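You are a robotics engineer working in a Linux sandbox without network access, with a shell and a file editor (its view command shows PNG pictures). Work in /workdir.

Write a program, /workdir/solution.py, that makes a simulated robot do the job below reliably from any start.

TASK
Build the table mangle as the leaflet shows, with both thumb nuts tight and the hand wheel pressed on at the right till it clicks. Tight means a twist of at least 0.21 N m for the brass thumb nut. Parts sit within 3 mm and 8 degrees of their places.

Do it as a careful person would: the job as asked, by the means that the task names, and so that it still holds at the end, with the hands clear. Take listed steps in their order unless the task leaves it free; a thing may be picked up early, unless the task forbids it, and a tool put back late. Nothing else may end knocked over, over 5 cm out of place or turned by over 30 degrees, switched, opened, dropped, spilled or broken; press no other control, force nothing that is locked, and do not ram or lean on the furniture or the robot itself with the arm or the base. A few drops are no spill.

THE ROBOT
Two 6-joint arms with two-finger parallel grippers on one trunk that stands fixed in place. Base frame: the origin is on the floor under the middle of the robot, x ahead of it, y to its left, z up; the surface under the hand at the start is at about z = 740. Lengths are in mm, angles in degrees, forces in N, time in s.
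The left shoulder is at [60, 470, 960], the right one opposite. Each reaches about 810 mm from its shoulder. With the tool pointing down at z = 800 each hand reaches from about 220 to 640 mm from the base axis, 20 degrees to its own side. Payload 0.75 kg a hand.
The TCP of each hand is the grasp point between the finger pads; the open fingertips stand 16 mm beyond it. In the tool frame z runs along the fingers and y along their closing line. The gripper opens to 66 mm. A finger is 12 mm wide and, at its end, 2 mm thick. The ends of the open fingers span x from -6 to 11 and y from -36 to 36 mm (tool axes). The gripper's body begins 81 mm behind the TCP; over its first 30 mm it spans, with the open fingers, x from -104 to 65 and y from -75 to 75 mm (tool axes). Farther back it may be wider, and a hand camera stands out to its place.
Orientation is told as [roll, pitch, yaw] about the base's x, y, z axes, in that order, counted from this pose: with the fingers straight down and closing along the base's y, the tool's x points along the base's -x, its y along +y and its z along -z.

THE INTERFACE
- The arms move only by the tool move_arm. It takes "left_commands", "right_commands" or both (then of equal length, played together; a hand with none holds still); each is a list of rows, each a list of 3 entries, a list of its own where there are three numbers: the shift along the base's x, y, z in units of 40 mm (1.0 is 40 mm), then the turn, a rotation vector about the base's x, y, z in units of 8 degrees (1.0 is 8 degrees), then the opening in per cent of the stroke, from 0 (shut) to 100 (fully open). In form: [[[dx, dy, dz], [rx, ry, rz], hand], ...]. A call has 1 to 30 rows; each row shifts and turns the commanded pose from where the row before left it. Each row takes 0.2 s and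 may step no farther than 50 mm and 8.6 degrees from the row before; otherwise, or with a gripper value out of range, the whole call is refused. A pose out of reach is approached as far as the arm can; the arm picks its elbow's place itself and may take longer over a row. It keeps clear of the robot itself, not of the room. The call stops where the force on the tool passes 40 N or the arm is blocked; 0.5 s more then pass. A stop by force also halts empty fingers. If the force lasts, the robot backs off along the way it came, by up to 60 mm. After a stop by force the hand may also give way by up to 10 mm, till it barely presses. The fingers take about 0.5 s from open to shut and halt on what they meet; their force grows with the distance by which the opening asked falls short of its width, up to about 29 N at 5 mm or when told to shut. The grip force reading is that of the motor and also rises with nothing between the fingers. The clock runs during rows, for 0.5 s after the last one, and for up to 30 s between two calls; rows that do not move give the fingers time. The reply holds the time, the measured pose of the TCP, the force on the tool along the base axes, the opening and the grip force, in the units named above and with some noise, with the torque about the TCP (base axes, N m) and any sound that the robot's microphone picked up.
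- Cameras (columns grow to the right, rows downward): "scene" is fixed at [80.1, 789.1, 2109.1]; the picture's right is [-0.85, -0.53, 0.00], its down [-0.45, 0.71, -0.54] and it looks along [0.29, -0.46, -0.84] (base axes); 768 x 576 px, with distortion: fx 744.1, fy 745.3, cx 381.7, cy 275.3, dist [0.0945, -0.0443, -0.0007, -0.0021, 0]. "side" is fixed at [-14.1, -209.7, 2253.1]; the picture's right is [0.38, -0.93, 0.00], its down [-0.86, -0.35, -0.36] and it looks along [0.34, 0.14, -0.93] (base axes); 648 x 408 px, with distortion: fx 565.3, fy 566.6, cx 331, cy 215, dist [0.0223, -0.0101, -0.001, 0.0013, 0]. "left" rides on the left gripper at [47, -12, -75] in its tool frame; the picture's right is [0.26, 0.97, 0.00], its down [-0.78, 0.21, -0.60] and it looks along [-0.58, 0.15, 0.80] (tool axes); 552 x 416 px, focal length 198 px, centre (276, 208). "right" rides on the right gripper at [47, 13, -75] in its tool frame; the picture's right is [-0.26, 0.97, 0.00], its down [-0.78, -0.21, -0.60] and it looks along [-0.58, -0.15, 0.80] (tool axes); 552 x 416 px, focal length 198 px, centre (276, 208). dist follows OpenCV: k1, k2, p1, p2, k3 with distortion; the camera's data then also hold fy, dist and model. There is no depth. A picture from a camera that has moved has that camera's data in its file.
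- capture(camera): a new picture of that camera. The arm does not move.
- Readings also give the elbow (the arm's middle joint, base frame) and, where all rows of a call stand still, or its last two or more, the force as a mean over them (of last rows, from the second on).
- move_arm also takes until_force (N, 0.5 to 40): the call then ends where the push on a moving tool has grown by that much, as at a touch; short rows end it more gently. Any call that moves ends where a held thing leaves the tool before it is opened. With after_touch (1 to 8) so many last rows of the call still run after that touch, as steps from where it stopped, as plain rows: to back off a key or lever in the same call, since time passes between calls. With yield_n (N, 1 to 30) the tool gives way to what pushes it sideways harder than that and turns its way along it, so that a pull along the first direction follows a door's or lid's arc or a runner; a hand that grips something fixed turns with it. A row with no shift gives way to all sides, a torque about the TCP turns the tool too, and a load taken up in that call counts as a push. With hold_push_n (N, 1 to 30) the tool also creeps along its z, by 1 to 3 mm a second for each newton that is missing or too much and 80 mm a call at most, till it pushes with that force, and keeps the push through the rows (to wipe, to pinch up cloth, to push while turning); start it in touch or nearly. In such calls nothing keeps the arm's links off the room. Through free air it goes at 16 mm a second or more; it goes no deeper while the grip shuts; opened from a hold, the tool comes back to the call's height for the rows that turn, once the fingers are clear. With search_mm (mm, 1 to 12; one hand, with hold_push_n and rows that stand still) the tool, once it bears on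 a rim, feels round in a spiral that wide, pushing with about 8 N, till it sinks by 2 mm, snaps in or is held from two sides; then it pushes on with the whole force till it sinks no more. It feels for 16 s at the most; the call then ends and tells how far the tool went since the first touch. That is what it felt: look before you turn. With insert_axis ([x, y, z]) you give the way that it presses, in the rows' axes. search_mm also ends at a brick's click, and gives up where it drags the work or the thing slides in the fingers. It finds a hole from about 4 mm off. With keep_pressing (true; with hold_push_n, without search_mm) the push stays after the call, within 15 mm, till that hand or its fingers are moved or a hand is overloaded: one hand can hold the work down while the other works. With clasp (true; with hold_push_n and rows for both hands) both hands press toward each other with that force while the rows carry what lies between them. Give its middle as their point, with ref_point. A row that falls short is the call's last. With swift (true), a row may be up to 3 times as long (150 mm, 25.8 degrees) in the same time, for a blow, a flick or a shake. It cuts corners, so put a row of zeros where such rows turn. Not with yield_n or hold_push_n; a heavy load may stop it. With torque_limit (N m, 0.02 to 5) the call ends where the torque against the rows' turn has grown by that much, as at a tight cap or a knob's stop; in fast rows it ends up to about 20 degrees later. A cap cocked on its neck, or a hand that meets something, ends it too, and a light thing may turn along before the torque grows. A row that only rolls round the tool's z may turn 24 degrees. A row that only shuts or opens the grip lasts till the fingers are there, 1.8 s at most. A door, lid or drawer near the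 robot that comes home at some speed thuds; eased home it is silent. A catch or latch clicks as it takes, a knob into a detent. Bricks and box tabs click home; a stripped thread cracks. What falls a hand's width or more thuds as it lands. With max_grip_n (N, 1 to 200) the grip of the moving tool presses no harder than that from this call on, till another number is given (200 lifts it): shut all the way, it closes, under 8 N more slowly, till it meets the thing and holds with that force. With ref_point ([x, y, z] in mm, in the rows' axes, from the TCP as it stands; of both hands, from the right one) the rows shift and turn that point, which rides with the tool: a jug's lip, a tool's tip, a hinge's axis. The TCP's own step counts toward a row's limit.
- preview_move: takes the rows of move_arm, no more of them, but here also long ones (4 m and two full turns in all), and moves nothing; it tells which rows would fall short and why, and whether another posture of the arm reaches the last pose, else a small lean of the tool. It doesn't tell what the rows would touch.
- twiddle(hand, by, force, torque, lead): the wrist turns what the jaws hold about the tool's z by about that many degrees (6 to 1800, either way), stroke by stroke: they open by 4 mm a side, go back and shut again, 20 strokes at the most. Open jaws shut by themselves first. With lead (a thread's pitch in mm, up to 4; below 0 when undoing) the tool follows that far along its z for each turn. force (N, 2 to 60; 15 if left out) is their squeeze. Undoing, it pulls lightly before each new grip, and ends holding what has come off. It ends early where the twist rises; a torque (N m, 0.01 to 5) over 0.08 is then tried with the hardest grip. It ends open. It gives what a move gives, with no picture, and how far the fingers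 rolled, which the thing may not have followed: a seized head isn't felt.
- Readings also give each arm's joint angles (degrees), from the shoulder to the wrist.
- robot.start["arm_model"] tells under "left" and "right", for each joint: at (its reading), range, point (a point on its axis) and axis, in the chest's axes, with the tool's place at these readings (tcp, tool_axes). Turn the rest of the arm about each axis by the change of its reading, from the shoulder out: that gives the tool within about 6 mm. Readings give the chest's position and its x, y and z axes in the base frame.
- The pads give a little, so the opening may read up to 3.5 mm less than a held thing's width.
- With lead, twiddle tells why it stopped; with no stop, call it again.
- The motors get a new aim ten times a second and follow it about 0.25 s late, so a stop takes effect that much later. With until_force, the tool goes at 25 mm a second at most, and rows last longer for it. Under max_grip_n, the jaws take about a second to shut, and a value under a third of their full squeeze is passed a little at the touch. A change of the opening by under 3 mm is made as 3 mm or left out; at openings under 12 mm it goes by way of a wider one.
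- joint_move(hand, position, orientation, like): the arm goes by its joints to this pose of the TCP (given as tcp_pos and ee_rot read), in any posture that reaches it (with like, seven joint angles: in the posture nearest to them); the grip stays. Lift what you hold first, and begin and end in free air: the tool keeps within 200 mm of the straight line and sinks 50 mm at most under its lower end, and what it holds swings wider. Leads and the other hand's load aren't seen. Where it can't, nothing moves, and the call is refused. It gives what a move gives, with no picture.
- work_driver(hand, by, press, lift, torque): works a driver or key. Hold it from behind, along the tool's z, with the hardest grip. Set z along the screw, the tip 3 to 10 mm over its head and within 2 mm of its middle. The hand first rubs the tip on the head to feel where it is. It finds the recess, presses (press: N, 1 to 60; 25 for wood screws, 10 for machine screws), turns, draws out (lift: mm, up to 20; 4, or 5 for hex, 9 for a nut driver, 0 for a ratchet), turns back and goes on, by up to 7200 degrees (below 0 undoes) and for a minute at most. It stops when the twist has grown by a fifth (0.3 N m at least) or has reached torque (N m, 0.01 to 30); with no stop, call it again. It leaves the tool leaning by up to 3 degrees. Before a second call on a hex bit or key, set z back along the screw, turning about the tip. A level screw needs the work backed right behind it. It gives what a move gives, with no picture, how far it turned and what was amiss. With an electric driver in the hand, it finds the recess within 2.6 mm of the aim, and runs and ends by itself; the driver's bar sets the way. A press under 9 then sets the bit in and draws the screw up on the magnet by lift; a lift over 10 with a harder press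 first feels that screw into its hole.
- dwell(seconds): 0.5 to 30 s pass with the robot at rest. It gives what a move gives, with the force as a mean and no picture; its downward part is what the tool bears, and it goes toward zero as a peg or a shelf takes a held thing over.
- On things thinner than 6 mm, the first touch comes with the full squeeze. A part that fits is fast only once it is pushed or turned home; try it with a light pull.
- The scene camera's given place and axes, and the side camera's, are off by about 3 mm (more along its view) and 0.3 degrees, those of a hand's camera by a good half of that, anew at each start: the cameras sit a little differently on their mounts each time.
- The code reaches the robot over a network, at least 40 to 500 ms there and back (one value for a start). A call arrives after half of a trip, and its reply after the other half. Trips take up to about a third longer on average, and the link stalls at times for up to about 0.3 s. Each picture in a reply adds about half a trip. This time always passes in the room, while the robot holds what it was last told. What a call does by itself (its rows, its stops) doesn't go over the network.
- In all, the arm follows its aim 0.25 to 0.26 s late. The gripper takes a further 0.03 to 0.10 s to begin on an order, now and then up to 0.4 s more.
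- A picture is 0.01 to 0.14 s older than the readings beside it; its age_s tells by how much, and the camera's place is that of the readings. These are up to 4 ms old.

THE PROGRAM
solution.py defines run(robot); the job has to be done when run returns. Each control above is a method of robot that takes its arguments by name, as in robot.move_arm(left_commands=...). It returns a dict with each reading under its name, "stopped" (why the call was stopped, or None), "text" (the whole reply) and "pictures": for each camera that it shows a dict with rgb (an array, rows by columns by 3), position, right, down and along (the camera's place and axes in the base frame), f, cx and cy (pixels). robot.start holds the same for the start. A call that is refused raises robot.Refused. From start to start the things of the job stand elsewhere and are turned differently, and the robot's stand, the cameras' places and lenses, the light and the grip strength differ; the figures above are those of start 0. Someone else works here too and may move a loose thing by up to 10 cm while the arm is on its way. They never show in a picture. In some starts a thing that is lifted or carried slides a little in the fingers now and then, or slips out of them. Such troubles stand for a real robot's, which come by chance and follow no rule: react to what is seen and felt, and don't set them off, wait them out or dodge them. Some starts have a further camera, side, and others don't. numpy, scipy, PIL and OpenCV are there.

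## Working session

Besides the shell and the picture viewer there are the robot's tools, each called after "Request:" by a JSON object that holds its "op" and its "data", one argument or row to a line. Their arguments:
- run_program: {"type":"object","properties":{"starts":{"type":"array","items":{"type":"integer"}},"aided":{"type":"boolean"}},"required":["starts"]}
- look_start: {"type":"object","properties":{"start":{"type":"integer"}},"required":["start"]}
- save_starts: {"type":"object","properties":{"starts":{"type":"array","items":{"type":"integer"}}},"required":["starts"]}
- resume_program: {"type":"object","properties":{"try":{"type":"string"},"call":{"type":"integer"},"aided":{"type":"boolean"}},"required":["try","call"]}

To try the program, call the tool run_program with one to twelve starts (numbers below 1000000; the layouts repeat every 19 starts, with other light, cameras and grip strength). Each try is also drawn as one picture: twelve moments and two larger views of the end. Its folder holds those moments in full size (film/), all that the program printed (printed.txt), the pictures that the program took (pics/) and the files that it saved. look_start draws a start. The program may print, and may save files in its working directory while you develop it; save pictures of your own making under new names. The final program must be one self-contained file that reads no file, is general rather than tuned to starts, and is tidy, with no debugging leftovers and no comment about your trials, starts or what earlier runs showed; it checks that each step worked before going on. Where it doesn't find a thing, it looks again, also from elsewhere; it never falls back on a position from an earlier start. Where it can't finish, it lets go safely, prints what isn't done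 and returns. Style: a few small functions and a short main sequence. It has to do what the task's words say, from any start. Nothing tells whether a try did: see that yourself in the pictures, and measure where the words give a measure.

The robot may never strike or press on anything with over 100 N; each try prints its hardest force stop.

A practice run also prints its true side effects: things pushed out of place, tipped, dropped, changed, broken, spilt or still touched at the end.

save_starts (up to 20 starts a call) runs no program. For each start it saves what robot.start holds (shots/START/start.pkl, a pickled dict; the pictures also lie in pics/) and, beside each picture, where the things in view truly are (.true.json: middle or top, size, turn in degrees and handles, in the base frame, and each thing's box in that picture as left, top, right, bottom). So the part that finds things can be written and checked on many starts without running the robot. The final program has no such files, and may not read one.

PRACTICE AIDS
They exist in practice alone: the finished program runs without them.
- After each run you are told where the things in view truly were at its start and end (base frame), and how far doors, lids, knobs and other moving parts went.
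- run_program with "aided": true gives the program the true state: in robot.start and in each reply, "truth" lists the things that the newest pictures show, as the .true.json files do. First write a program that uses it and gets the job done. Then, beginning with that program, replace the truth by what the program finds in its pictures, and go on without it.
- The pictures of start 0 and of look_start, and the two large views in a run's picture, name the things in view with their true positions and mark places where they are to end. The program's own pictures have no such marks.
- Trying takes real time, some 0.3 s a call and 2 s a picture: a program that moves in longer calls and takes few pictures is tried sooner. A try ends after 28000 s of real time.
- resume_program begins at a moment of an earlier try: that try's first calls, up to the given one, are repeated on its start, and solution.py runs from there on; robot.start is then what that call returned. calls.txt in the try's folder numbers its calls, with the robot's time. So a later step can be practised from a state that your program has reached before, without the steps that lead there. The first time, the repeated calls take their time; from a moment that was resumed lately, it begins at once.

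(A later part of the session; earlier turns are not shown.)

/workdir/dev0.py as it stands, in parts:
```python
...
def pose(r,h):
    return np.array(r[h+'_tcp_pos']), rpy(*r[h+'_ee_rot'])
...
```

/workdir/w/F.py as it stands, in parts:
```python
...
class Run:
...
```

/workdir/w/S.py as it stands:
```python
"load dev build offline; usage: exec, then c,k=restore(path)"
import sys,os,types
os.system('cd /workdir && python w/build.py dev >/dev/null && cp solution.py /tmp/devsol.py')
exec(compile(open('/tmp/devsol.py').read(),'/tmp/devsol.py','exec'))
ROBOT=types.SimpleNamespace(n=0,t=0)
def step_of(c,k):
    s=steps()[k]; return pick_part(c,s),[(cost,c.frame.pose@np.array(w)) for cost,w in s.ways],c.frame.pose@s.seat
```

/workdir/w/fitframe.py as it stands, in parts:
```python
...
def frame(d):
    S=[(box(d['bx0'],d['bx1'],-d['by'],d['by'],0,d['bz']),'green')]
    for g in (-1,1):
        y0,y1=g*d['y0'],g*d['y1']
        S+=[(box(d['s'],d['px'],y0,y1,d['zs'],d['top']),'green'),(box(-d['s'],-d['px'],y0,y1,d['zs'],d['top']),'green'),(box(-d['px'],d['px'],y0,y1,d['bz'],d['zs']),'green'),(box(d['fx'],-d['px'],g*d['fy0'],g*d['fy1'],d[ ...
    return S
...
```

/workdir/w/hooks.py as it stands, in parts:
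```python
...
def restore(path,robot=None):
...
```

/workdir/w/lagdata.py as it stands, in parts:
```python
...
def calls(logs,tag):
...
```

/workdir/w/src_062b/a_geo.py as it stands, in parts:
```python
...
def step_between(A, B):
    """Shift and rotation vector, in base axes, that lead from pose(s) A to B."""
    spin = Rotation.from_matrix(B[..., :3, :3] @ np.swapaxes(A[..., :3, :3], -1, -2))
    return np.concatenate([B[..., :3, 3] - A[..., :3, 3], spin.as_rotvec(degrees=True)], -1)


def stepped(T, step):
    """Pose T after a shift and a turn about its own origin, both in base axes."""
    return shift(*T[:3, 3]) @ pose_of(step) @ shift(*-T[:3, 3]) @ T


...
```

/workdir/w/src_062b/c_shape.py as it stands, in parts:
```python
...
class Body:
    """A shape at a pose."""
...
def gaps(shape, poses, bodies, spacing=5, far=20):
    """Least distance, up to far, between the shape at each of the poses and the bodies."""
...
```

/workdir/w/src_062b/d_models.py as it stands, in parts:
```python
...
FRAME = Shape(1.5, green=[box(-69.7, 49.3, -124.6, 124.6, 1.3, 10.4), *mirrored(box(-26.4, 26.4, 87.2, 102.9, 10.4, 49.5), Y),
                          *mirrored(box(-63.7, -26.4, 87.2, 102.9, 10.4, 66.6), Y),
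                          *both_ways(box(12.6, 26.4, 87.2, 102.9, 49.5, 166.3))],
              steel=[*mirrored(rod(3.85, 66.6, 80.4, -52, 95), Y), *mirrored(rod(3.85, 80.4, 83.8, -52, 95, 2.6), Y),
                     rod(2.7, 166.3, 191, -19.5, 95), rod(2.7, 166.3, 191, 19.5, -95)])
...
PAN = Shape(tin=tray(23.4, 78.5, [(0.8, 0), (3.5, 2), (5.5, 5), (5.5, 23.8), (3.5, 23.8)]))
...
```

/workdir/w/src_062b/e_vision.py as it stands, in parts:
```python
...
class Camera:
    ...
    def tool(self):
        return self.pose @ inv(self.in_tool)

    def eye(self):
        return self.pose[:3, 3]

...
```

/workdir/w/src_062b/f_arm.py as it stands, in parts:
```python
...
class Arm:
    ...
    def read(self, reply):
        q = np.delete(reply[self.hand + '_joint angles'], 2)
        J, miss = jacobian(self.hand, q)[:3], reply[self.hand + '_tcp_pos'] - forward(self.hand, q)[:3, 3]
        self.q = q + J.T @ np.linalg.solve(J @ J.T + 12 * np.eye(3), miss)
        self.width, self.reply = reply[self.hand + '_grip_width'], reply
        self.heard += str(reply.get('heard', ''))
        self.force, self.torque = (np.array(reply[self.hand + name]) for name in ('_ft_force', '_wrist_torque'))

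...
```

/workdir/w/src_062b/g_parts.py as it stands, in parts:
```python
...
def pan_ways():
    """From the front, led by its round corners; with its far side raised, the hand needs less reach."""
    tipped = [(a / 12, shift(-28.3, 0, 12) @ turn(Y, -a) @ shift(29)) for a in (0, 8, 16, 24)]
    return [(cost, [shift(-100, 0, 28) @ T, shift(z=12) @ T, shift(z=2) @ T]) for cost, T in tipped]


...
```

```bash
cd /workdir && cat w/F.py | head -50; cat w/pics.py; ls runs/063_start129 | head -40; grep -v '^ *$' runs/063_start129/printed.txt | sed -n '/^\[145 /,/^\[184 /p' | cut -c1-170
```

```text
"offline access to recorded fits"
exec(open('/workdir/w/S.py').read()); load=lambda p:pickle.load(open(p,'rb'))
import glob
def load_log(run): return [e for f in sorted(glob.glob(f'/workdir/runs/{run}/log*.pkl')) for e in load(f)]
PARTS=make_parts()
class Run:
    def __init__(s,run):
        s.name=run; s.calls=[e for e in load_log(run) if 'refused' not in e[2]]; s.fits=load(f'/workdir/runs/{run}/fits.pkl')
    def view(s,f,first=True):
        v=View.__new__(View); v.__dict__.update(f['view']); v.rgb=np.float32(cv2.imdecode(s.calls[v.n][2]['pictures'][v.hand]['rgb'],1)); v.shares={}
        if first: v.pose=v.first_pose
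        logs=np.log(cv2.GaussianBlur(v.rgb,(0,0),0.6)+6); v.tones=np.float32(np.dstack([logs[...,0]-logs[...,1],logs[...,2]-logs[...,1],logs[...,1]])-v.level)
        return v
    def screens(s,f):
        return ([] if f['kind']=='frame' else [Body(FRAME,f['frame'])])+[Body(p.shape,T) for i,(p,T) in enumerate(zip(PARTS,f['poses'])) if T is not None and i!=f['part']]
    def grasps(s):
        "lists: loose fits, then held fits / events"
        out=[]; loose=[]
        for f in s.fits:
            if f['kind']=='loose': loose=(loose+[f])[-2:]
            elif f['kind']=='width': out.append((loose,[]))
            elif out and f['kind'] in('held','poke','frame','misfit'): out[-1][1].append(f)
        return out
    def truth(s,f):
        L=[t for t in s.calls[f['view']['n']][2].get('truth') or [] if SH.get(t['name']) is PARTS[f['part']].shape]
        m=Body(PARTS[f['part']].shape,f['pose']).middle()
        return min(L,key=lambda t:norm(t['centre']-m),default=None)
def view_at(R,c,n):
    "the view of call n, with the cell's arms set as they were"
    r=next(R.calls[k][2] for k in range(n,-1,-1) if 'left_tcp_pos' in R.calls[k][2])
    for a in c.arms.values(): a.read(r); a.drift=np.eye(4); a.load=None
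    (h,p),=R.calls[n][2]['pictures'].items(); a=c.arms[h]
    v=View(a,{**p,'rgb':cv2.imdecode(p['rgb'],1)}); v.balance(c.table.pose,a.table_tone); return v
"pics.py RUN n n n ... : raw hand pictures of these calls into /tmp/a.jpg"
import glob,sys,pickle,cv2,numpy as np
L=[e for e in [e for f in sorted(glob.glob(f'/workdir/runs/{sys.argv[1]}/log*.pkl')) for e in pickle.load(open(f,'rb'))] if 'refused' not in e[2]]
ims=[cv2.imdecode(list(L[int(n)][2]['pictures'].values())[0]['rgb'],1)[...,::-1].copy() for n in sys.argv[2:]]
for m,n in zip(ims,sys.argv[2:]): cv2.putText(m,n,(5,20),0,0.7,(0,255,255),2)
ims+=[ims[0]*0]*(len(ims)%2)
cv2.imwrite('/tmp/a.jpg',np.vstack([np.hstack(ims[i:i+2]) for i in range(0,len(ims),2)]))
calls.txt
film
film.png
fits.pkl
log_00.pkl
log_01.pkl
pics
printed.txt
sheet_0.jpg
sheet_0b.jpg
sheet_0bb.jpg
snap_0.pkl
snap_100.pkl
solution.py
[145 245s] held drip pan left 0.53 32 [-0.  -0.   0.  -0.2  0.  -0.3] sd [0.1 0.1 0.1 0.2 0.3 0.2]
[145 245s] put:l c3.2 w2 t30 az-38^ L12 z26
[149 250s] held drip pan left 0.32 19 [ 0.   0.1 -0.   0.2  0.1  0.2] sd [0.1 0.1 0.1 0.2 0.3 0.2]
[149 250s] frame  left 0.73 58 [-0.2  0.7 -0.1 -0.2 -0.2 -0.1] sd [0.6 0.5 0.7 0.1 0.1 0.1]
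[152 254s] frame  right 0.80 384 [-0.1 -0.3 -0.1  0.   0.1 -0. ] sd [0.6 0.5 0.5 0.1 0.1 0.1]
[152 254s] aside drip pan right 0.52 151 [ 0.3  0.4 -0.1 -0.2  0.5  0.3] sd [0.8 0.2 0.7 0.5 0.5 0.4]
[162 272s] held drip pan left 0.25 15 [ 0.   0.  -0.   0.1  0.1 -0.2] sd [0.1 0.1 0.1 0.2 0.3 0.2]
[162 272s] frame  left 0.46 52 [-0.1 -0.1  0.6  0.  -0.   0. ] sd [0.3 0.5 0.3 0.1 0.1 0.1]
[166 278s] approach [-8.9 -3.9 -3.4  2.8 -0.2 -4.6] [0. 0. 0.]
[170 282s] approach [-8.5 -3.  -2.5  2.8  0.3 -4.7] [3.  2.7 2.4]
[174 286s] approach [-8.1 -2.8 -4.4  2.9  0.1 -4.8] [6.  3.9 3.4]
[178 290s] approach [-7.7 -3.3 -6.6  3.2  0.7 -5. ] [8.4 4.7 4.7]
[179 290s] held drip pan left 0.35 21 [ 0.  -0.  -0.  -0.3 -0.   0.1] sd [0.1 0.1 0.1 0.2 0.3 0.2]
[179 290s] frame  left 0.46 39 [-0.2  0.2 -0.9  0.  -0.1  0.4] sd [0.5 0.7 0.6 0.2 0.2 0.1]
[179 290s] misfit [26.8  8.8]
[179 290s] poke
[180 291s] slide 6.1 7.5 [-0.7 -0.8 -6.1  1.4 -0.7 -2.7] [ 23.  -11.8  -6.2]
[181 292s] slide 3.9 5.5 [-0.7 -0.3 -3.9  1.4 -1.  -3.1] [ 24.8 -12.9  -6. ]
[182 293s] slide 3.9 3.5 [-0.6 -0.1 -3.9  1.4 -1.  -3.1] [ 20.6 -10.4  -3.1]
[183 294s] slide 0.2 1.5 [-0.7  0.6 -0.2  1.7 -0.6 -3.3] [22.6 -9.8 -6.4]
[184 294s] held drip pan left 0.25 15 [-0.  -0.2  0.   0.1 -0.1 -0.2] sd [0.1 0.1 0.1 0.2 0.3 0.2]
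```

View /workdir/runs/063_start129/sheet_0.jpg

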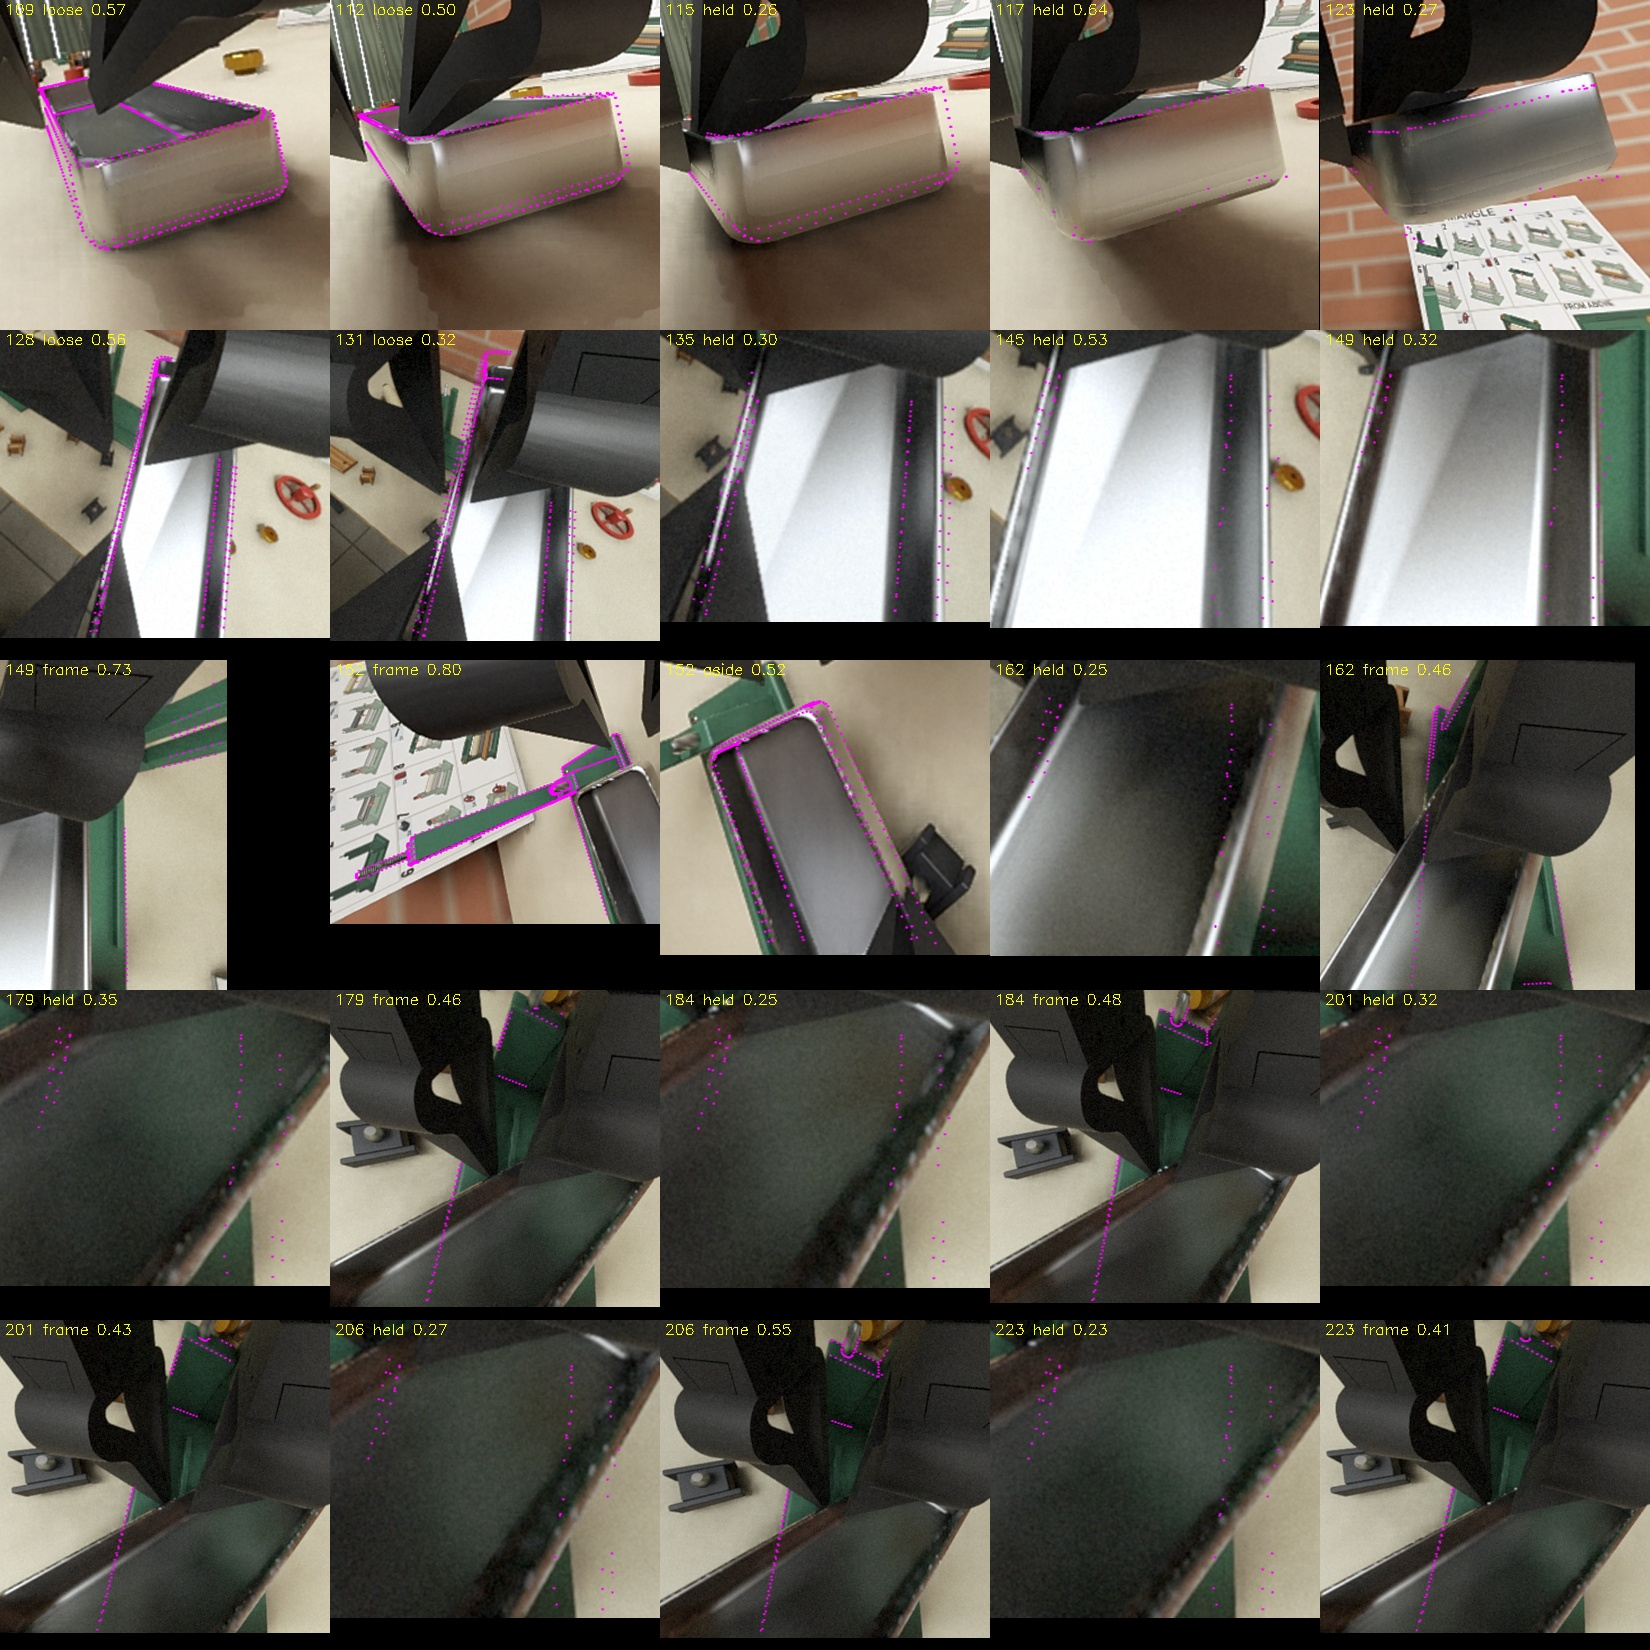

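```bash
cd /workdir && cat > /tmp/a.py <<'E'
exec(open('/workdir/w/F.py').read())
import sys
run=sys.argv[1]; a,b=int(sys.argv[2]),int(sys.argv[3])
R=Run(run); c,_=restore(f'/workdir/runs/{run}/snap_0.pkl'); arm=c.arms['left']
f=[f for f in R.fits if f['kind']=='aside'][0]
r=next(R.calls[k][2] for k in range(f['n'],-1,-1) if 'left_tcp_pos' in R.calls[k][2]); arm.read(r)
it=inv(arm.tool())@f['pose']
print('frame',c.frame.pose[:3,3])
for n in range(a,b):
    name,kw,r=R.calls[n]
    if 'left_tcp_pos' not in r: continue
    arm.read(r); print(n,name,len(kw.get('left_commands',[])),step_between(c.frame.pose,arm.tool()@it),'w',arm.width,arm.force,arm.torque*10,arm.q)
E
python /tmp/a.py 063_start129 147 186; python w/pics.py 063_start129 149 162 179 347
```

```text
frame [637.3  98.3 740.6]
147 joint_move 0 [-115.3    6.6   63.6   -0.4  -23.5   -0. ] w 2.2 [-0.2 -0.1 -0.3] [ 0.8  0.7 -0.4] [ 41.3  34.7  93.2  -5.2  21.3 123.5]
148 move_arm 2 [-103.3   -2.3   50.7   -0.3  -23.6   -0.1] w 2.2 [-1.2  1.4  0.3] [-0.5 -0.3 -0.5] [ 41.2  38.5  89.   -5.2  21.7 123.3]
150 joint_move 0 [-103.1   -2.4   50.7   -0.3  -23.6   -0.1] w 2.2 [-2.7  1.7  0.8] [-0.4  0.1 -0.5] [ 41.2  38.5  89.   -5.2  21.7 123.3]
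151 joint_move 0 [-103.1   -2.4   50.7   -0.3  -23.6   -0.1] w 2.2 [-1.7  1.7 -0.1] [-0.1 -0.1 -0.3] [ 41.2  38.5  89.   -5.2  21.7 123.3]
153 joint_move 0 [-103.    -2.4   50.8   -0.3  -23.6   -0.1] w 2.2 [-2.1  1.4  0.5] [-0.6 -0.2 -0.2] [ 41.2  38.5  89.   -5.2  21.7 123.3]
154 joint_move 0 [-103.    -2.4   50.8   -0.3  -23.6   -0.1] w 2.2 [-1.7  0.8  0.8] [-0.3 -0.2 -0.4] [ 41.2  38.5  89.   -5.2  21.7 123.3]
155 move_arm 1 [-102.7   -0.2   49.7    0.1  -23.7   -0.2] w 2.2 [ 2.8 -2.6  0.5] [-0.2  0.7  0.1] [ 41.1  38.5  89.1  -5.9  21.7 123.6]
156 move_arm 1 [-102.6   -0.2   49.8    0.1  -23.8   -0.2] w 2.2 [ 2.6 -2.6  1.1] [0.  0.6 0. ] [ 41.1  38.5  89.1  -5.9  21.7 123.6]
157 move_arm 1 [-102.6   -0.2   49.8    0.1  -23.8   -0.2] w 2.2 [ 2.6 -2.5  0.4] [0.1 0.6 0.3] [ 41.1  38.5  89.1  -5.9  21.7 123.6]
158 move_arm 1 [-103.3    0.4   49.9    0.2  -23.7   -0.2] w 2.2 [ 2.7 -3.4 -0.2] [0.7 0.7 0.2] [ 41.1  38.4  89.3  -6.1  21.7 123.8]
159 move_arm 1 [-101.1   -0.9   52.5    0.   -24.1   -0.1] w 2.2 [ 0.7 -0.3 -0.6] [-0.2  0.1  0.2] [ 41.1  38.4  88.9  -6.4  21.7 124.1]
160 move_arm 30 [-53.9 -12.1  24.1   2.  -22.1  -5.4] w 9.2 [-25.2  15.1   5.3] [ 2.  -3.9 -4.8] [ 38.   49.8  70.8  -0.3  31.8 111.2]
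161 move_arm 6 [-48.2 -19.1  15.9   2.2 -21.3  -7. ] w 14.1 [-33.3  19.    6.6] [ 2.7 -4.5 -5.1] [ 37.9  52.8  66.    0.7  34.7 109.1]
163 move_arm 6 [-48.3 -20.4  16.4   2.8 -21.9  -8.6] w 13.7 [-27.2  13.3   0.2] [ 1.8 -4.  -6.9] [ 38.   52.9  65.8   0.1  34.8 107.9]
164 move_arm 1 [-15.   -5.4  33.3   1.4 -24.9  -5.3] w 13.9 [-10.9   8.9   2.8] [-0.1 -2.4 -8.3] [ 35.3  53.3  63.1   0.2  33.5 107.9]
165 move_arm 1 [-10.9  -3.1  34.5   1.7 -24.6  -5.2] w 13.9 [-15.2  11.9   6.4] [ 0.4 -5.4 -8.6] [ 34.9  53.8  61.6   0.2  34.8 107.7]
166 move_arm 1 [-10.6  -3.6  32.    1.9 -24.2  -5.4] w 14.5 [-21.2  12.3   9. ] [ 1.9 -4.7 -6.7] [ 34.9  54.4  60.6   0.2  35.7 107.7]
167 move_arm 2 [-12.6  -1.1  39.7   1.2 -25.1  -4.8] w 12.6 [ 0.2  0.9 -0.7] [ 1.5 -2.3 -6.2] [ 34.9  52.4  63.7   0.4  33.4 107.8]
168 move_arm 1 [-10.7  -1.5  38.7   1.4 -25.   -5.2] w 12.8 [-13.7   9.6   6.4] [ 0.7 -4.5 -9.2] [ 34.8  53.   62.5   0.5  34.3 107.3]
169 move_arm 1 [-10.6  -2.   36.4   1.6 -24.4  -5.4] w 13.3 [-20.8  13.    8.7] [ 1.  -5.2 -7. ] [ 34.7  53.6  61.5   0.6  35.3 107.2]
170 move_arm 1 [-10.3  -2.7  32.9   1.8 -23.7  -5.5] w 14.2 [-24.2  15.8   8.4] [ 1.5 -5.  -7.4] [ 34.7  54.4  60.2   0.8  36.5 107.1]
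171 move_arm 2 [-11.   -0.4  39.5   1.4 -25.   -5.1] w 12.6 [-1.3  0.6  0.2] [ 0.8 -1.4 -7. ] [ 34.7  52.7  63.    0.5  34.1 107.3]
172 move_arm 1 [ -9.9  -0.7  39.    1.8 -24.4  -5.4] w 12.8 [-19.3  13.    8.1] [ 1.7 -5.  -7.5] [ 34.6  53.3  61.5   0.5  35.7 107.1]
173 move_arm 1 [ -9.9  -1.3  35.6   1.8 -24.2  -5.4] w 13.3 [-24.1  15.4   9.1] [ 1.2 -3.8 -7. ] [ 34.7  53.9  60.9   0.6  35.9 107.1]
174 move_arm 1 [ -9.9  -2.6  31.    2.  -23.8  -5.6] w 14.4 [-25.7  15.8   7.6] [ 1.6 -4.9 -7. ] [ 34.7  54.7  60.1   0.6  36.3 107.1]
175 move_arm 2 [-10.2  -0.9  39.    1.5 -24.7  -5.5] w 12.8 [-2.3  1.9  0.1] [ 0.4 -1.9 -7.6] [ 34.6  53.1  62.1   0.8  34.9 106.7]
176 move_arm 1 [ -9.8  -0.6  38.3   1.8 -24.1  -5.6] w 12.8 [-23.4  15.8   9.3] [ 0.8 -3.9 -7.3] [ 34.5  53.5  61.    0.8  36.2 106.7]
177 move_arm 1 [ -9.7  -1.7  32.6   2.1 -23.5  -5.8] w 14.1 [-26.1  16.3   7.6] [ 1.5 -4.4 -6.8] [ 34.6  54.6  59.7   0.8  37.2 106.7]
178 move_arm 1 [ -9.5  -3.   28.8   2.2 -23.2  -5.9] w 15.0 [-27.4  15.3   7.2] [ 2.  -5.6 -7.1] [ 34.7  55.4  58.9   0.9  37.5 106.7]
180 move_arm 1 [-10.2  -3.8  32.    3.  -23.9  -8.8] w 13.3 [-4.4  3.5  1. ] [-0.1 -3.6 -5.5] [ 34.7  55.1  58.8   0.6  38.2 103.9]
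181 move_arm 1 [-10.2  -3.2  34.2   2.9 -24.2  -9.2] w 12.4 [-2.6  2.4  1.2] [ 0.3 -2.2 -6.8] [ 34.6  54.7  59.2   0.8  38.  103.2]
182 move_arm 1 [-10.1  -3.1  34.3   2.9 -24.2  -9.2] w 12.4 [-6.8  4.9  4.1] [-0.8 -3.2 -5.7] [ 34.6  54.6  59.2   0.8  38.  103.2]
183 move_arm 1 [-10.2  -2.4  38.    3.2 -23.8  -9.4] w 11.8 [-4.8  5.5  0.8] [-0.7 -2.9 -7.5] [ 34.5  54.4  58.7   0.8  39.2 103. ]
185 move_arm 3 [-12.8  -0.2  39.6   1.8 -26.3  -6.4] w 11.2 [-3.4  3.8  1.5] [ 2.1 -3.9 -7.9] [ 34.9  52.   64.8  -0.4  32.2 106.6]
```

View /tmp/a.jpg

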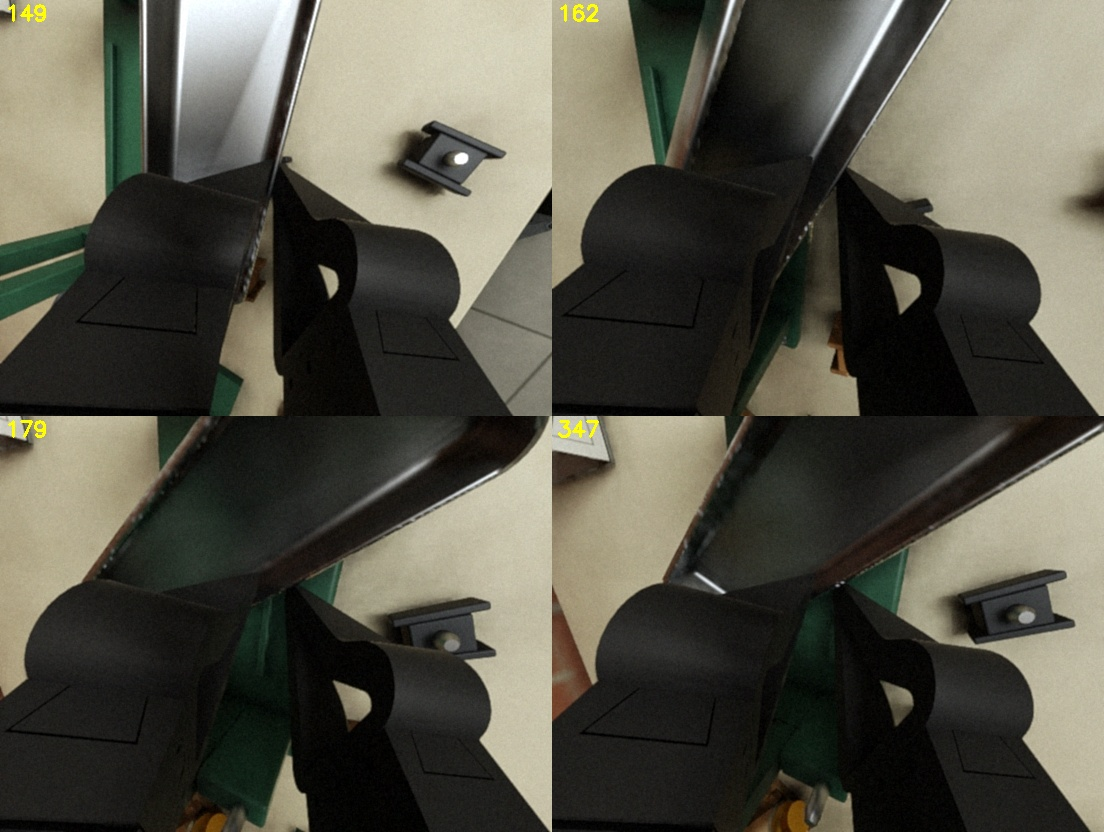

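```bash
cd /workdir && cat src/d_models.py; cat > /tmp/b.py <<'E'
exec(open('/workdir/w/S.py').read())
F=Body(FRAME,np.eye(4))
for cost,(h,g,e) in pan_ways():
    P=np.array([stepped(h,s*step_between(h,g)) for s in np.linspace(0,1,21)])
    print(round(cost*12),gaps(PAN,P,[F],2,30))
E
python /tmp/b.py; sed -n 1,143p src/i_plan.py
```

```text
# ---------------------------------------------------------------- the robot and the things

# A finger's y counts outward from its pad.
FINGER = Shape(hand=[np.vstack([box(-2.5, 8, 0, 2.5, 16, 16), box(-6, 11.5, 1, 8, 0, 0),
                                box(-22, 19, 4.5, 23, -40, -40)]),
                     box(-25, 22, 5, 27, -74, -40), axle(13, 5, 26) + [18, 0, -52]])
PALM = {hand: Shape(hand=[box(-26, 26, -76, 76, -105, -73), box(-39, 39, -45, 45, -140, -73),
                          box(38, 66, 12 * s - 12, 12 * s + 12, -96, -72),
                          box(-113, -39, -28, 28, -140, -95), box(-38, 38, -38, 38, -235, -140)])
        for hand, s in SIDE.items()}
UPPER_LINK = Shape(hand=[box(-45, 45, -50, 50, 40, 340), box(0, 100, -50, 50, 260, 340)])
FORE_LINK = Shape(hand=[box(-38, 38, -42, 42, -40, 320)])
PLATFORM = Body(Shape(hand=[box(-300, 185, -700, 700, 0, 840)]), np.eye(4))
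TABLE = Shape(table=[box(-272, 450, -700, 700, -100, 0)])


def finger_poses(tool, width):
    out = np.eye(4) + np.multiply.outer(width / 2, shift(y=1) - np.eye(4))
    return [tool @ out, tool @ np.diag([1., -1, 1, 1]) @ out]


def both_ways(points):
    return [piece for half in mirrored(points, X) for piece in mirrored(half, Y)]


def tray(x, y, profile):
    """Bottom and walls that a profile (radius, height) sweeps round the four corners (x, y)."""
    centres = np.repeat([[x, y, 0], [-x, y, 0], [-x, -y, 0], [x, -y, 0]], 4, axis=0)
    angles = np.arange(16) * 30 - np.arange(16) // 4 * 30
    sections = carry(turn(Z, angles), np.insert(profile, 1, 0, axis=1)) + centres[:, None]
    return [np.vstack(sections[:, :2]), *np.hstack([sections[:, 1:], np.roll(sections[:, 1:], 1, axis=0)])]


# The frame's origin lies on the table, midway between the slots; y runs along the rollers.
# Each part has the frame's axes as it sits in the mangle, but for the wheel, whose axis is z.
FRAME = Shape(1.5, green=[box(-69.7, 49.3, -124.6, 124.6, 1.3, 10.4), *mirrored(box(-26.4, 26.4, 87.2, 102.9, 10.4, 49.5), Y),
                          *mirrored(box(-63.7, -26.4, 87.2, 102.9, 10.4, 66.6), Y),
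                          *both_ways(box(12.6, 26.4, 87.2, 102.9, 49.5, 166.3))],
              steel=[*mirrored(rod(3.85, 66.6, 80.4, -52, 95), Y), *mirrored(rod(3.85, 80.4, 83.8, -52, 95, 2.6), Y),
                     rod(2.7, 166.3, 191, -19.5, 95), rod(2.7, 166.3, 191, 19.5, -95)])
LEAFLET_ZONE = Shape(white=[np.vstack([box(95, 450, -620, 50, 0, 0), box(260, 450, -620, 50, 280, 280)])])
OFF_TABLE = Shape(air=[box(-500, -264, -900, 900, -9, 99), *mirrored(box(-500, 500, 648, 900, -9, 99), Y)])
REST = Shape(wood=[box(-74, 74, -70, 70, 0, 8), *both_ways(box(17, 27, 52, 68, 8, 15)),
                   *both_ways(box(57.5, 67.5, 52, 68, 8, 15))])
PAN = Shape(tin=tray(23.4, 78.5, [(0.8, 0), (3.5, 2), (5.5, 5), (5.5, 23.8), (3.5, 23.8)]))
BEARING = Shape(1, wood=[box(-11.9, 11.9, -8.75, 8.75, 0, 14.8), *mirrored(box(-17.8, 17.8, 8.75, 12.45, 0, 14.8), Y),
                         *mirrored(box(5.7, 11.9, -8.75, 8.75, 14.8, 26.7), X),
                         *both_ways(box(5.7, 17.8, 8.75, 12.45, 14.8, 26.7))])
GREY_ROLLER = Shape(grey=[axle(20, -75, 75)], steel=[axle(4.9, -137, 111), axle(3.5, -141, -137, 4.9),
                                                      *mirrored(axle(12.3, 75, 81, 4.9), Y)])
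CREAM_ROLLER = Shape(brass=[*mirrored(axle(11.8, 75, 103), Y), *mirrored(axle(16.9, 75, 82), Y),
                            *mirrored(axle(16.9, 82, 85.8, 11.8), Y)], cream=[axle(20, -75.2, 75.2)])
ROLLERS = GREY_ROLLER, CREAM_ROLLER
BLOCK = Shape(1, black=[box(-11.9, 11.9, -8.8, 8.8, 0, 19.4), *mirrored(box(-17.9, 17.9, 8.8, 12.5, 5.7, 19.4), Y)],
              steel=[rod(3.85, 19.4, 25.5), rod(3.85, 25.5, 28.9, tip=2.6)])
BUFFER = Shape(0.5, red=[rod(10.9, 0, 24.4)], hole=[rod(4.5, 0, 24.4)])
BAR = Shape(1, green=[box(-28.1, 28.1, -111.9, 111.9, 0, 8.1), box(-8, 8, -47, 47, 8.1, 25.5)],
            hole=[rod(3.6, 0, 8.1, -19.5, 95), rod(3.6, 0, 8.1, 19.5, -95)])
NUT = Shape(0.6, brass=[rod(7.85, 0, 6.2), rod(13.4, 6.2, 17.1)], hole=[rod(3, 0, 17.1)])
BOARD = Shape(1, wood=[box(-21, 21, -110.2, 110.2, 0, 11.8)], hole=mirrored(rod(4.6, 0, 11.8, 0, 95), Y))
RIM = np.vstack([carry(turn(Z, a), box(37, 46.3, 0, 0, 0, 9.5)) for a in (0, 22.5)])
WHEEL = Shape(red=[rod(11.7, 0, 33.5), *carry(turn(Z, np.arange(16) * 22.5), RIM),
                   *carry(turn(Z, np.arange(4) * 90), box(11, 37.5, -2.7, 2.7, 1.9, 6.8))],
              wood=[rod(5.3, 9.5, 32, 40.7)])
0 [7.4 4.5 3.2 3.2 3.2 3.2 3.2 3.2 3.2 3.2 3.2 3.2 3.2 3.2 3.2 3.2 3.2 3.2 3.2 3.2 3.2]
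8 [8.7 5.7 3.4 3.2 3.2 3.2 3.2 3.2 3.2 3.2 3.2 3.2 3.2 3.2 3.2 3.2 3.2 3.2 3.2 3.2 3.2]
16 [10.3  6.   3.9  3.2  3.2  3.2  3.2  3.2  3.2  3.2  3.2  3.2  3.2  3.2  3.2  3.2  3.2  3.2  3.2  3.2  3.2]
24 [13.7  8.7  5.9  3.6  3.2  3.2  3.2  3.2  3.2  3.2  3.2  3.2  3.2  3.2  3.2  3.2  3.2  3.2  3.2  3.2  3.2]
# ---------------------------------------------------------------- choosing arms and grips

BACK_OFF, WIDE, NARROW = 40, 14, 8  # how far the hand draws back; how far the fingers open to take and to let go
SIGHT_LINE = unit(np.array([-44, 0, 81.0]))  # of a hand camera to a held part; depth along it is seen poorly
Move = collections.namedtuple('Move', 'kind arm grip width bend way cost taker', defaults=[None])


def reach_cost(q):
    least = leeway(q).min(-1)
    return np.where(least > -1.5, 5 / (np.maximum(least, -1.5) + 3) + np.maximum(-least, 0), np.inf)


def lowest(shape, poses):
    """Height of the lowest corner of a shape that is made of boxes, at each of the poses."""
    up = poses[..., 2, :3]
    return poses[..., 2, 3] + (up @ (shape.high + shape.low).T - abs(up) @ (shape.high - shape.low).T).min(-1) / 2


class Moves:
    """All arms, grips and wrist bends with which a part may go along one of the ways, or back along it.

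    A cost is a hope until its move has been checked. A hold is the number of an arm and a grip."""

    def __init__(self, kind, cell, part, grips, ways, spare):
        self.kind, self.arms, self.spare, self.part = kind, list(cell.arms.values()), spare, part
        self.grips, self.widths, grip_costs, self.least_gaps = grips
        self.obstacles = cell.things(part) + [cell.table, PLATFORM] + cell.unseen
        way_costs, self.ways = (np.array(column) for column in zip(*ways))
        ends = self.ways[:, -1] @ self.grips[:, None]
        grip, way = np.nonzero(lowest(PALM['left'], ends) > cell.table.pose[2, 3])
        hopes = np.array([[reach_cost(arm.joints(ends[grip, way], bend)[:, None]) for bend in (1, -1)] for arm in self.arms])
        self.arm, flipped, i = np.nonzero(np.isfinite(hopes))
        self.grip, self.way, self.bend, self.hold = grip[i], way[i], 1 - 2 * flipped, 2 * grip[i] + self.arm
        self.fee = way_costs[self.way] + grip_costs[self.grip] / 2
        if kind == 'put':
            sight = ends[self.grip, self.way, :3, :3] @ SIGHT_LINE
            ahead = unit(self.ways[:, -1, :3, 3] - self.ways[:, -2, :3, 3])[self.way]
            self.fee += 1.2 * norm(np.cross(sight, ahead), axis=1)
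        self.cost = self.fee + hopes[np.isfinite(hopes)] + 0.25
        self.checked = np.zeros(len(self.cost), bool)

    def check(self, chosen):
        for number, arm in enumerate(self.arms):
            i = chosen[self.arm[chosen] == number]
            way, g = self.ways[self.way[i]], self.grip[i]
            tools = np.insert(way, -1, (way[:, -2] + way[:, -1]) / 2, axis=1) @ self.grips[g, None]
            tools = np.concatenate([tools, tools[:, -1:] @ [shift(z=-BACK_OFF * k) for k in (0, 0.5, 1)]], 1)
            q, count = arm.joints(tools, self.bend[i, None]), tools.shape[1]
            opening = np.minimum(self.widths[g, None] + self.spare * (np.arange(count) >= count - 3), STROKE)
            gap = np.where(abs(np.diff(q, axis=1)).max((1, 2)) < 50, 12.0, 0)
            for coarse, k in itertools.product((6, 1), np.roll(range(count), 3)):
                alive = np.flatnonzero(gap > self.least_gaps[g])
                for shape, poses, spacing in arm.pieces(q[alive, k], opening[alive, k]):
                    gap[alive] = np.minimum(gap[alive], gaps(shape, poses, self.obstacles, spacing * coarse, 12))
            strain = arm.strain(q, None if self.kind == 'slide' else self.part).max(1)
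            cost = self.fee[i] + reach_cost(q) + 3 / np.maximum(gap, 1) + 2 * np.maximum(strain - MOST_STRAIN + 1, 0)
            self.cost[i] = np.where((gap > self.least_gaps[g]) & ((strain < MOST_STRAIN) | (self.kind == 'put')), cost, np.inf)
        self.checked[chosen] = True

    def move(self, i):
        g = self.grip[i]
        return Move(self.kind, self.arms[self.arm[i]], self.grips[g], self.widths[g], self.bend[i],
                    self.ways[self.way[i]], self.cost[i])


class Handovers:
    """Pairs of moves with which one arm may pass a part to the other in the air."""

    def __init__(self, cell, part, grips, wishes):
        u = cell.random.uniform
        poses = turn(Y, u(-50, 50, 40)) @ turn(Z, u(0, 360, 40)) @ turn(X, u(-15, 15, 40))
        poses[:, :3, 3] = u([380, -80, 980], [440, 80, 1040], (40, 3))
        self.moves = m = Moves('pass', cell, part, grips, [(0, [pose, pose]) for pose in poses], WIDE)
        pairs, palms = [np.zeros((2, 0), int)], m.grips[m.grip] @ [0, 0, -90, 1]
        for way, arm in itertools.product(range(40), range(2)):
            odds = [np.exp(-m.cost - wish[m.hold]) * (m.way == way) * (m.arm == (arm + k) % 2) for k, wish in enumerate(wishes)]
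            if min(map(np.sum, odds)) > 0:
                drawn = np.array([cell.random.choice(len(p), 20000, p=p / p.sum()) for p in odds])
                apart = norm(palms[drawn[0]] - palms[drawn[1]], axis=1) > 142
                pairs.append(np.unique(drawn[:, apart][:, :600], axis=1))
        self.giver, self.taker = np.hstack(pairs)
        self.cost, self.checked = m.cost[self.giver] + m.cost[self.taker], np.zeros(len(self.giver), bool)

    def check(self, chosen):
        m = self.moves
        for number in range(2):
            i = chosen[m.arm[self.giver[chosen]] == number]
            gap = np.full(len(i), 25.0)
            for backs in ((0, 0), (0, BACK_OFF), (BACK_OFF, 0)):
                alive, pieces = np.flatnonzero(gap > 12), []
                for arm, j, back in zip(np.roll(m.arms, number), (self.giver[i[alive]], self.taker[i[alive]]), backs):
                    q = arm.joints(m.ways[m.way[j], -1] @ m.grips[m.grip[j]] @ shift(z=-back), m.bend[j])
                    gap[alive] *= leeway(q) > 3
                    pieces.append(arm.pieces(np.nan_to_num(q), m.widths[m.grip[j]] + WIDE)[1:])
                for (a, at, spacing), (b, there, _) in itertools.product(*pieces):
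                    gap[alive] = np.minimum(gap[alive], gaps(a, inv(there) @ at, [Body(b, np.eye(4))], 3 * spacing, 25))
            self.cost[i] += np.where(gap > 12, 25 / np.maximum(gap, 1) - 1, np.inf)
        self.checked[chosen] = True

    def move(self, i):
        return self.moves.move(self.giver[i])._replace(taker=self.moves.move(self.taker[i]), cost=self.cost[i])


def least_by(keys, costs, count):
    least = np.full(count, np.inf)
    np.minimum.at(least, keys, costs)
    return least


def cheapest(start, chain, limit):
    """Cost and moves of the cheapest path through the chain, if it is under the limit.

    Each link is a table with the states that its moves lead from and to; start is the cost of each first state."""
    size = len(start) + 1000
    for turn_number in range(40):
        costs = [table.cost + 0.12 * turn_number * ~table.checked + 1e-9 * np.arange(len(table.cost)) for table, _, _ in chain]
        before, after = [start[chain[0][1]]], [0]
        for (_, _, out), (_, into, _), cost in zip(chain, chain[1:], costs):
            before.append(least_by(out, before[-1] + cost, size)[into])
        for (_, into, _), (_, _, out), cost in zip(chain[::-1], chain[-2::-1], costs[::-1]):
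            after.insert(0, least_by(into, after[0] + cost, size)[out])
        totals = [sum(terms) for terms in zip(before, costs, after)]
        if totals[0].min(initial=np.inf) > limit + 0.12 * turn_number * len(chain):
            break
        best = [(table, total.argmin()) for (table, _, _), total in zip(chain, totals)]
        if all(table.checked[i] for table, i in best):
            return totals[0].min(), [table.move(i) for table, i in best]
        for (table, _, _), total in zip(chain, totals):
            i = np.flatnonzero(~table.checked & (total < np.inf))
            table.check(i[np.argsort(total[i])[:int(80 * 1.5 ** min(turn_number, 10))]])
    return np.inf, None


def lifts(poses, turns):
    return [(0, [shift(z=30) @ pose @ T, pose @ T]) for pose in poses for T in turns]


def is_vacant(cell, part, places, keep_free=()):
    """At which of the poses the part would lie on the table, with room around it."""
    corners = carry(inv(cell.table.pose) @ places, part.shape.corners)
    inside = (corners[..., 0] > TABLE.corners[0, 0] + 3) & (abs(corners[..., 1]) < TABLE.corners[-1, 1] - 60)
    return inside.all(1) & (gaps(part.shape, places, [*cell.things(part), *keep_free], 8, 40) > 25)
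```

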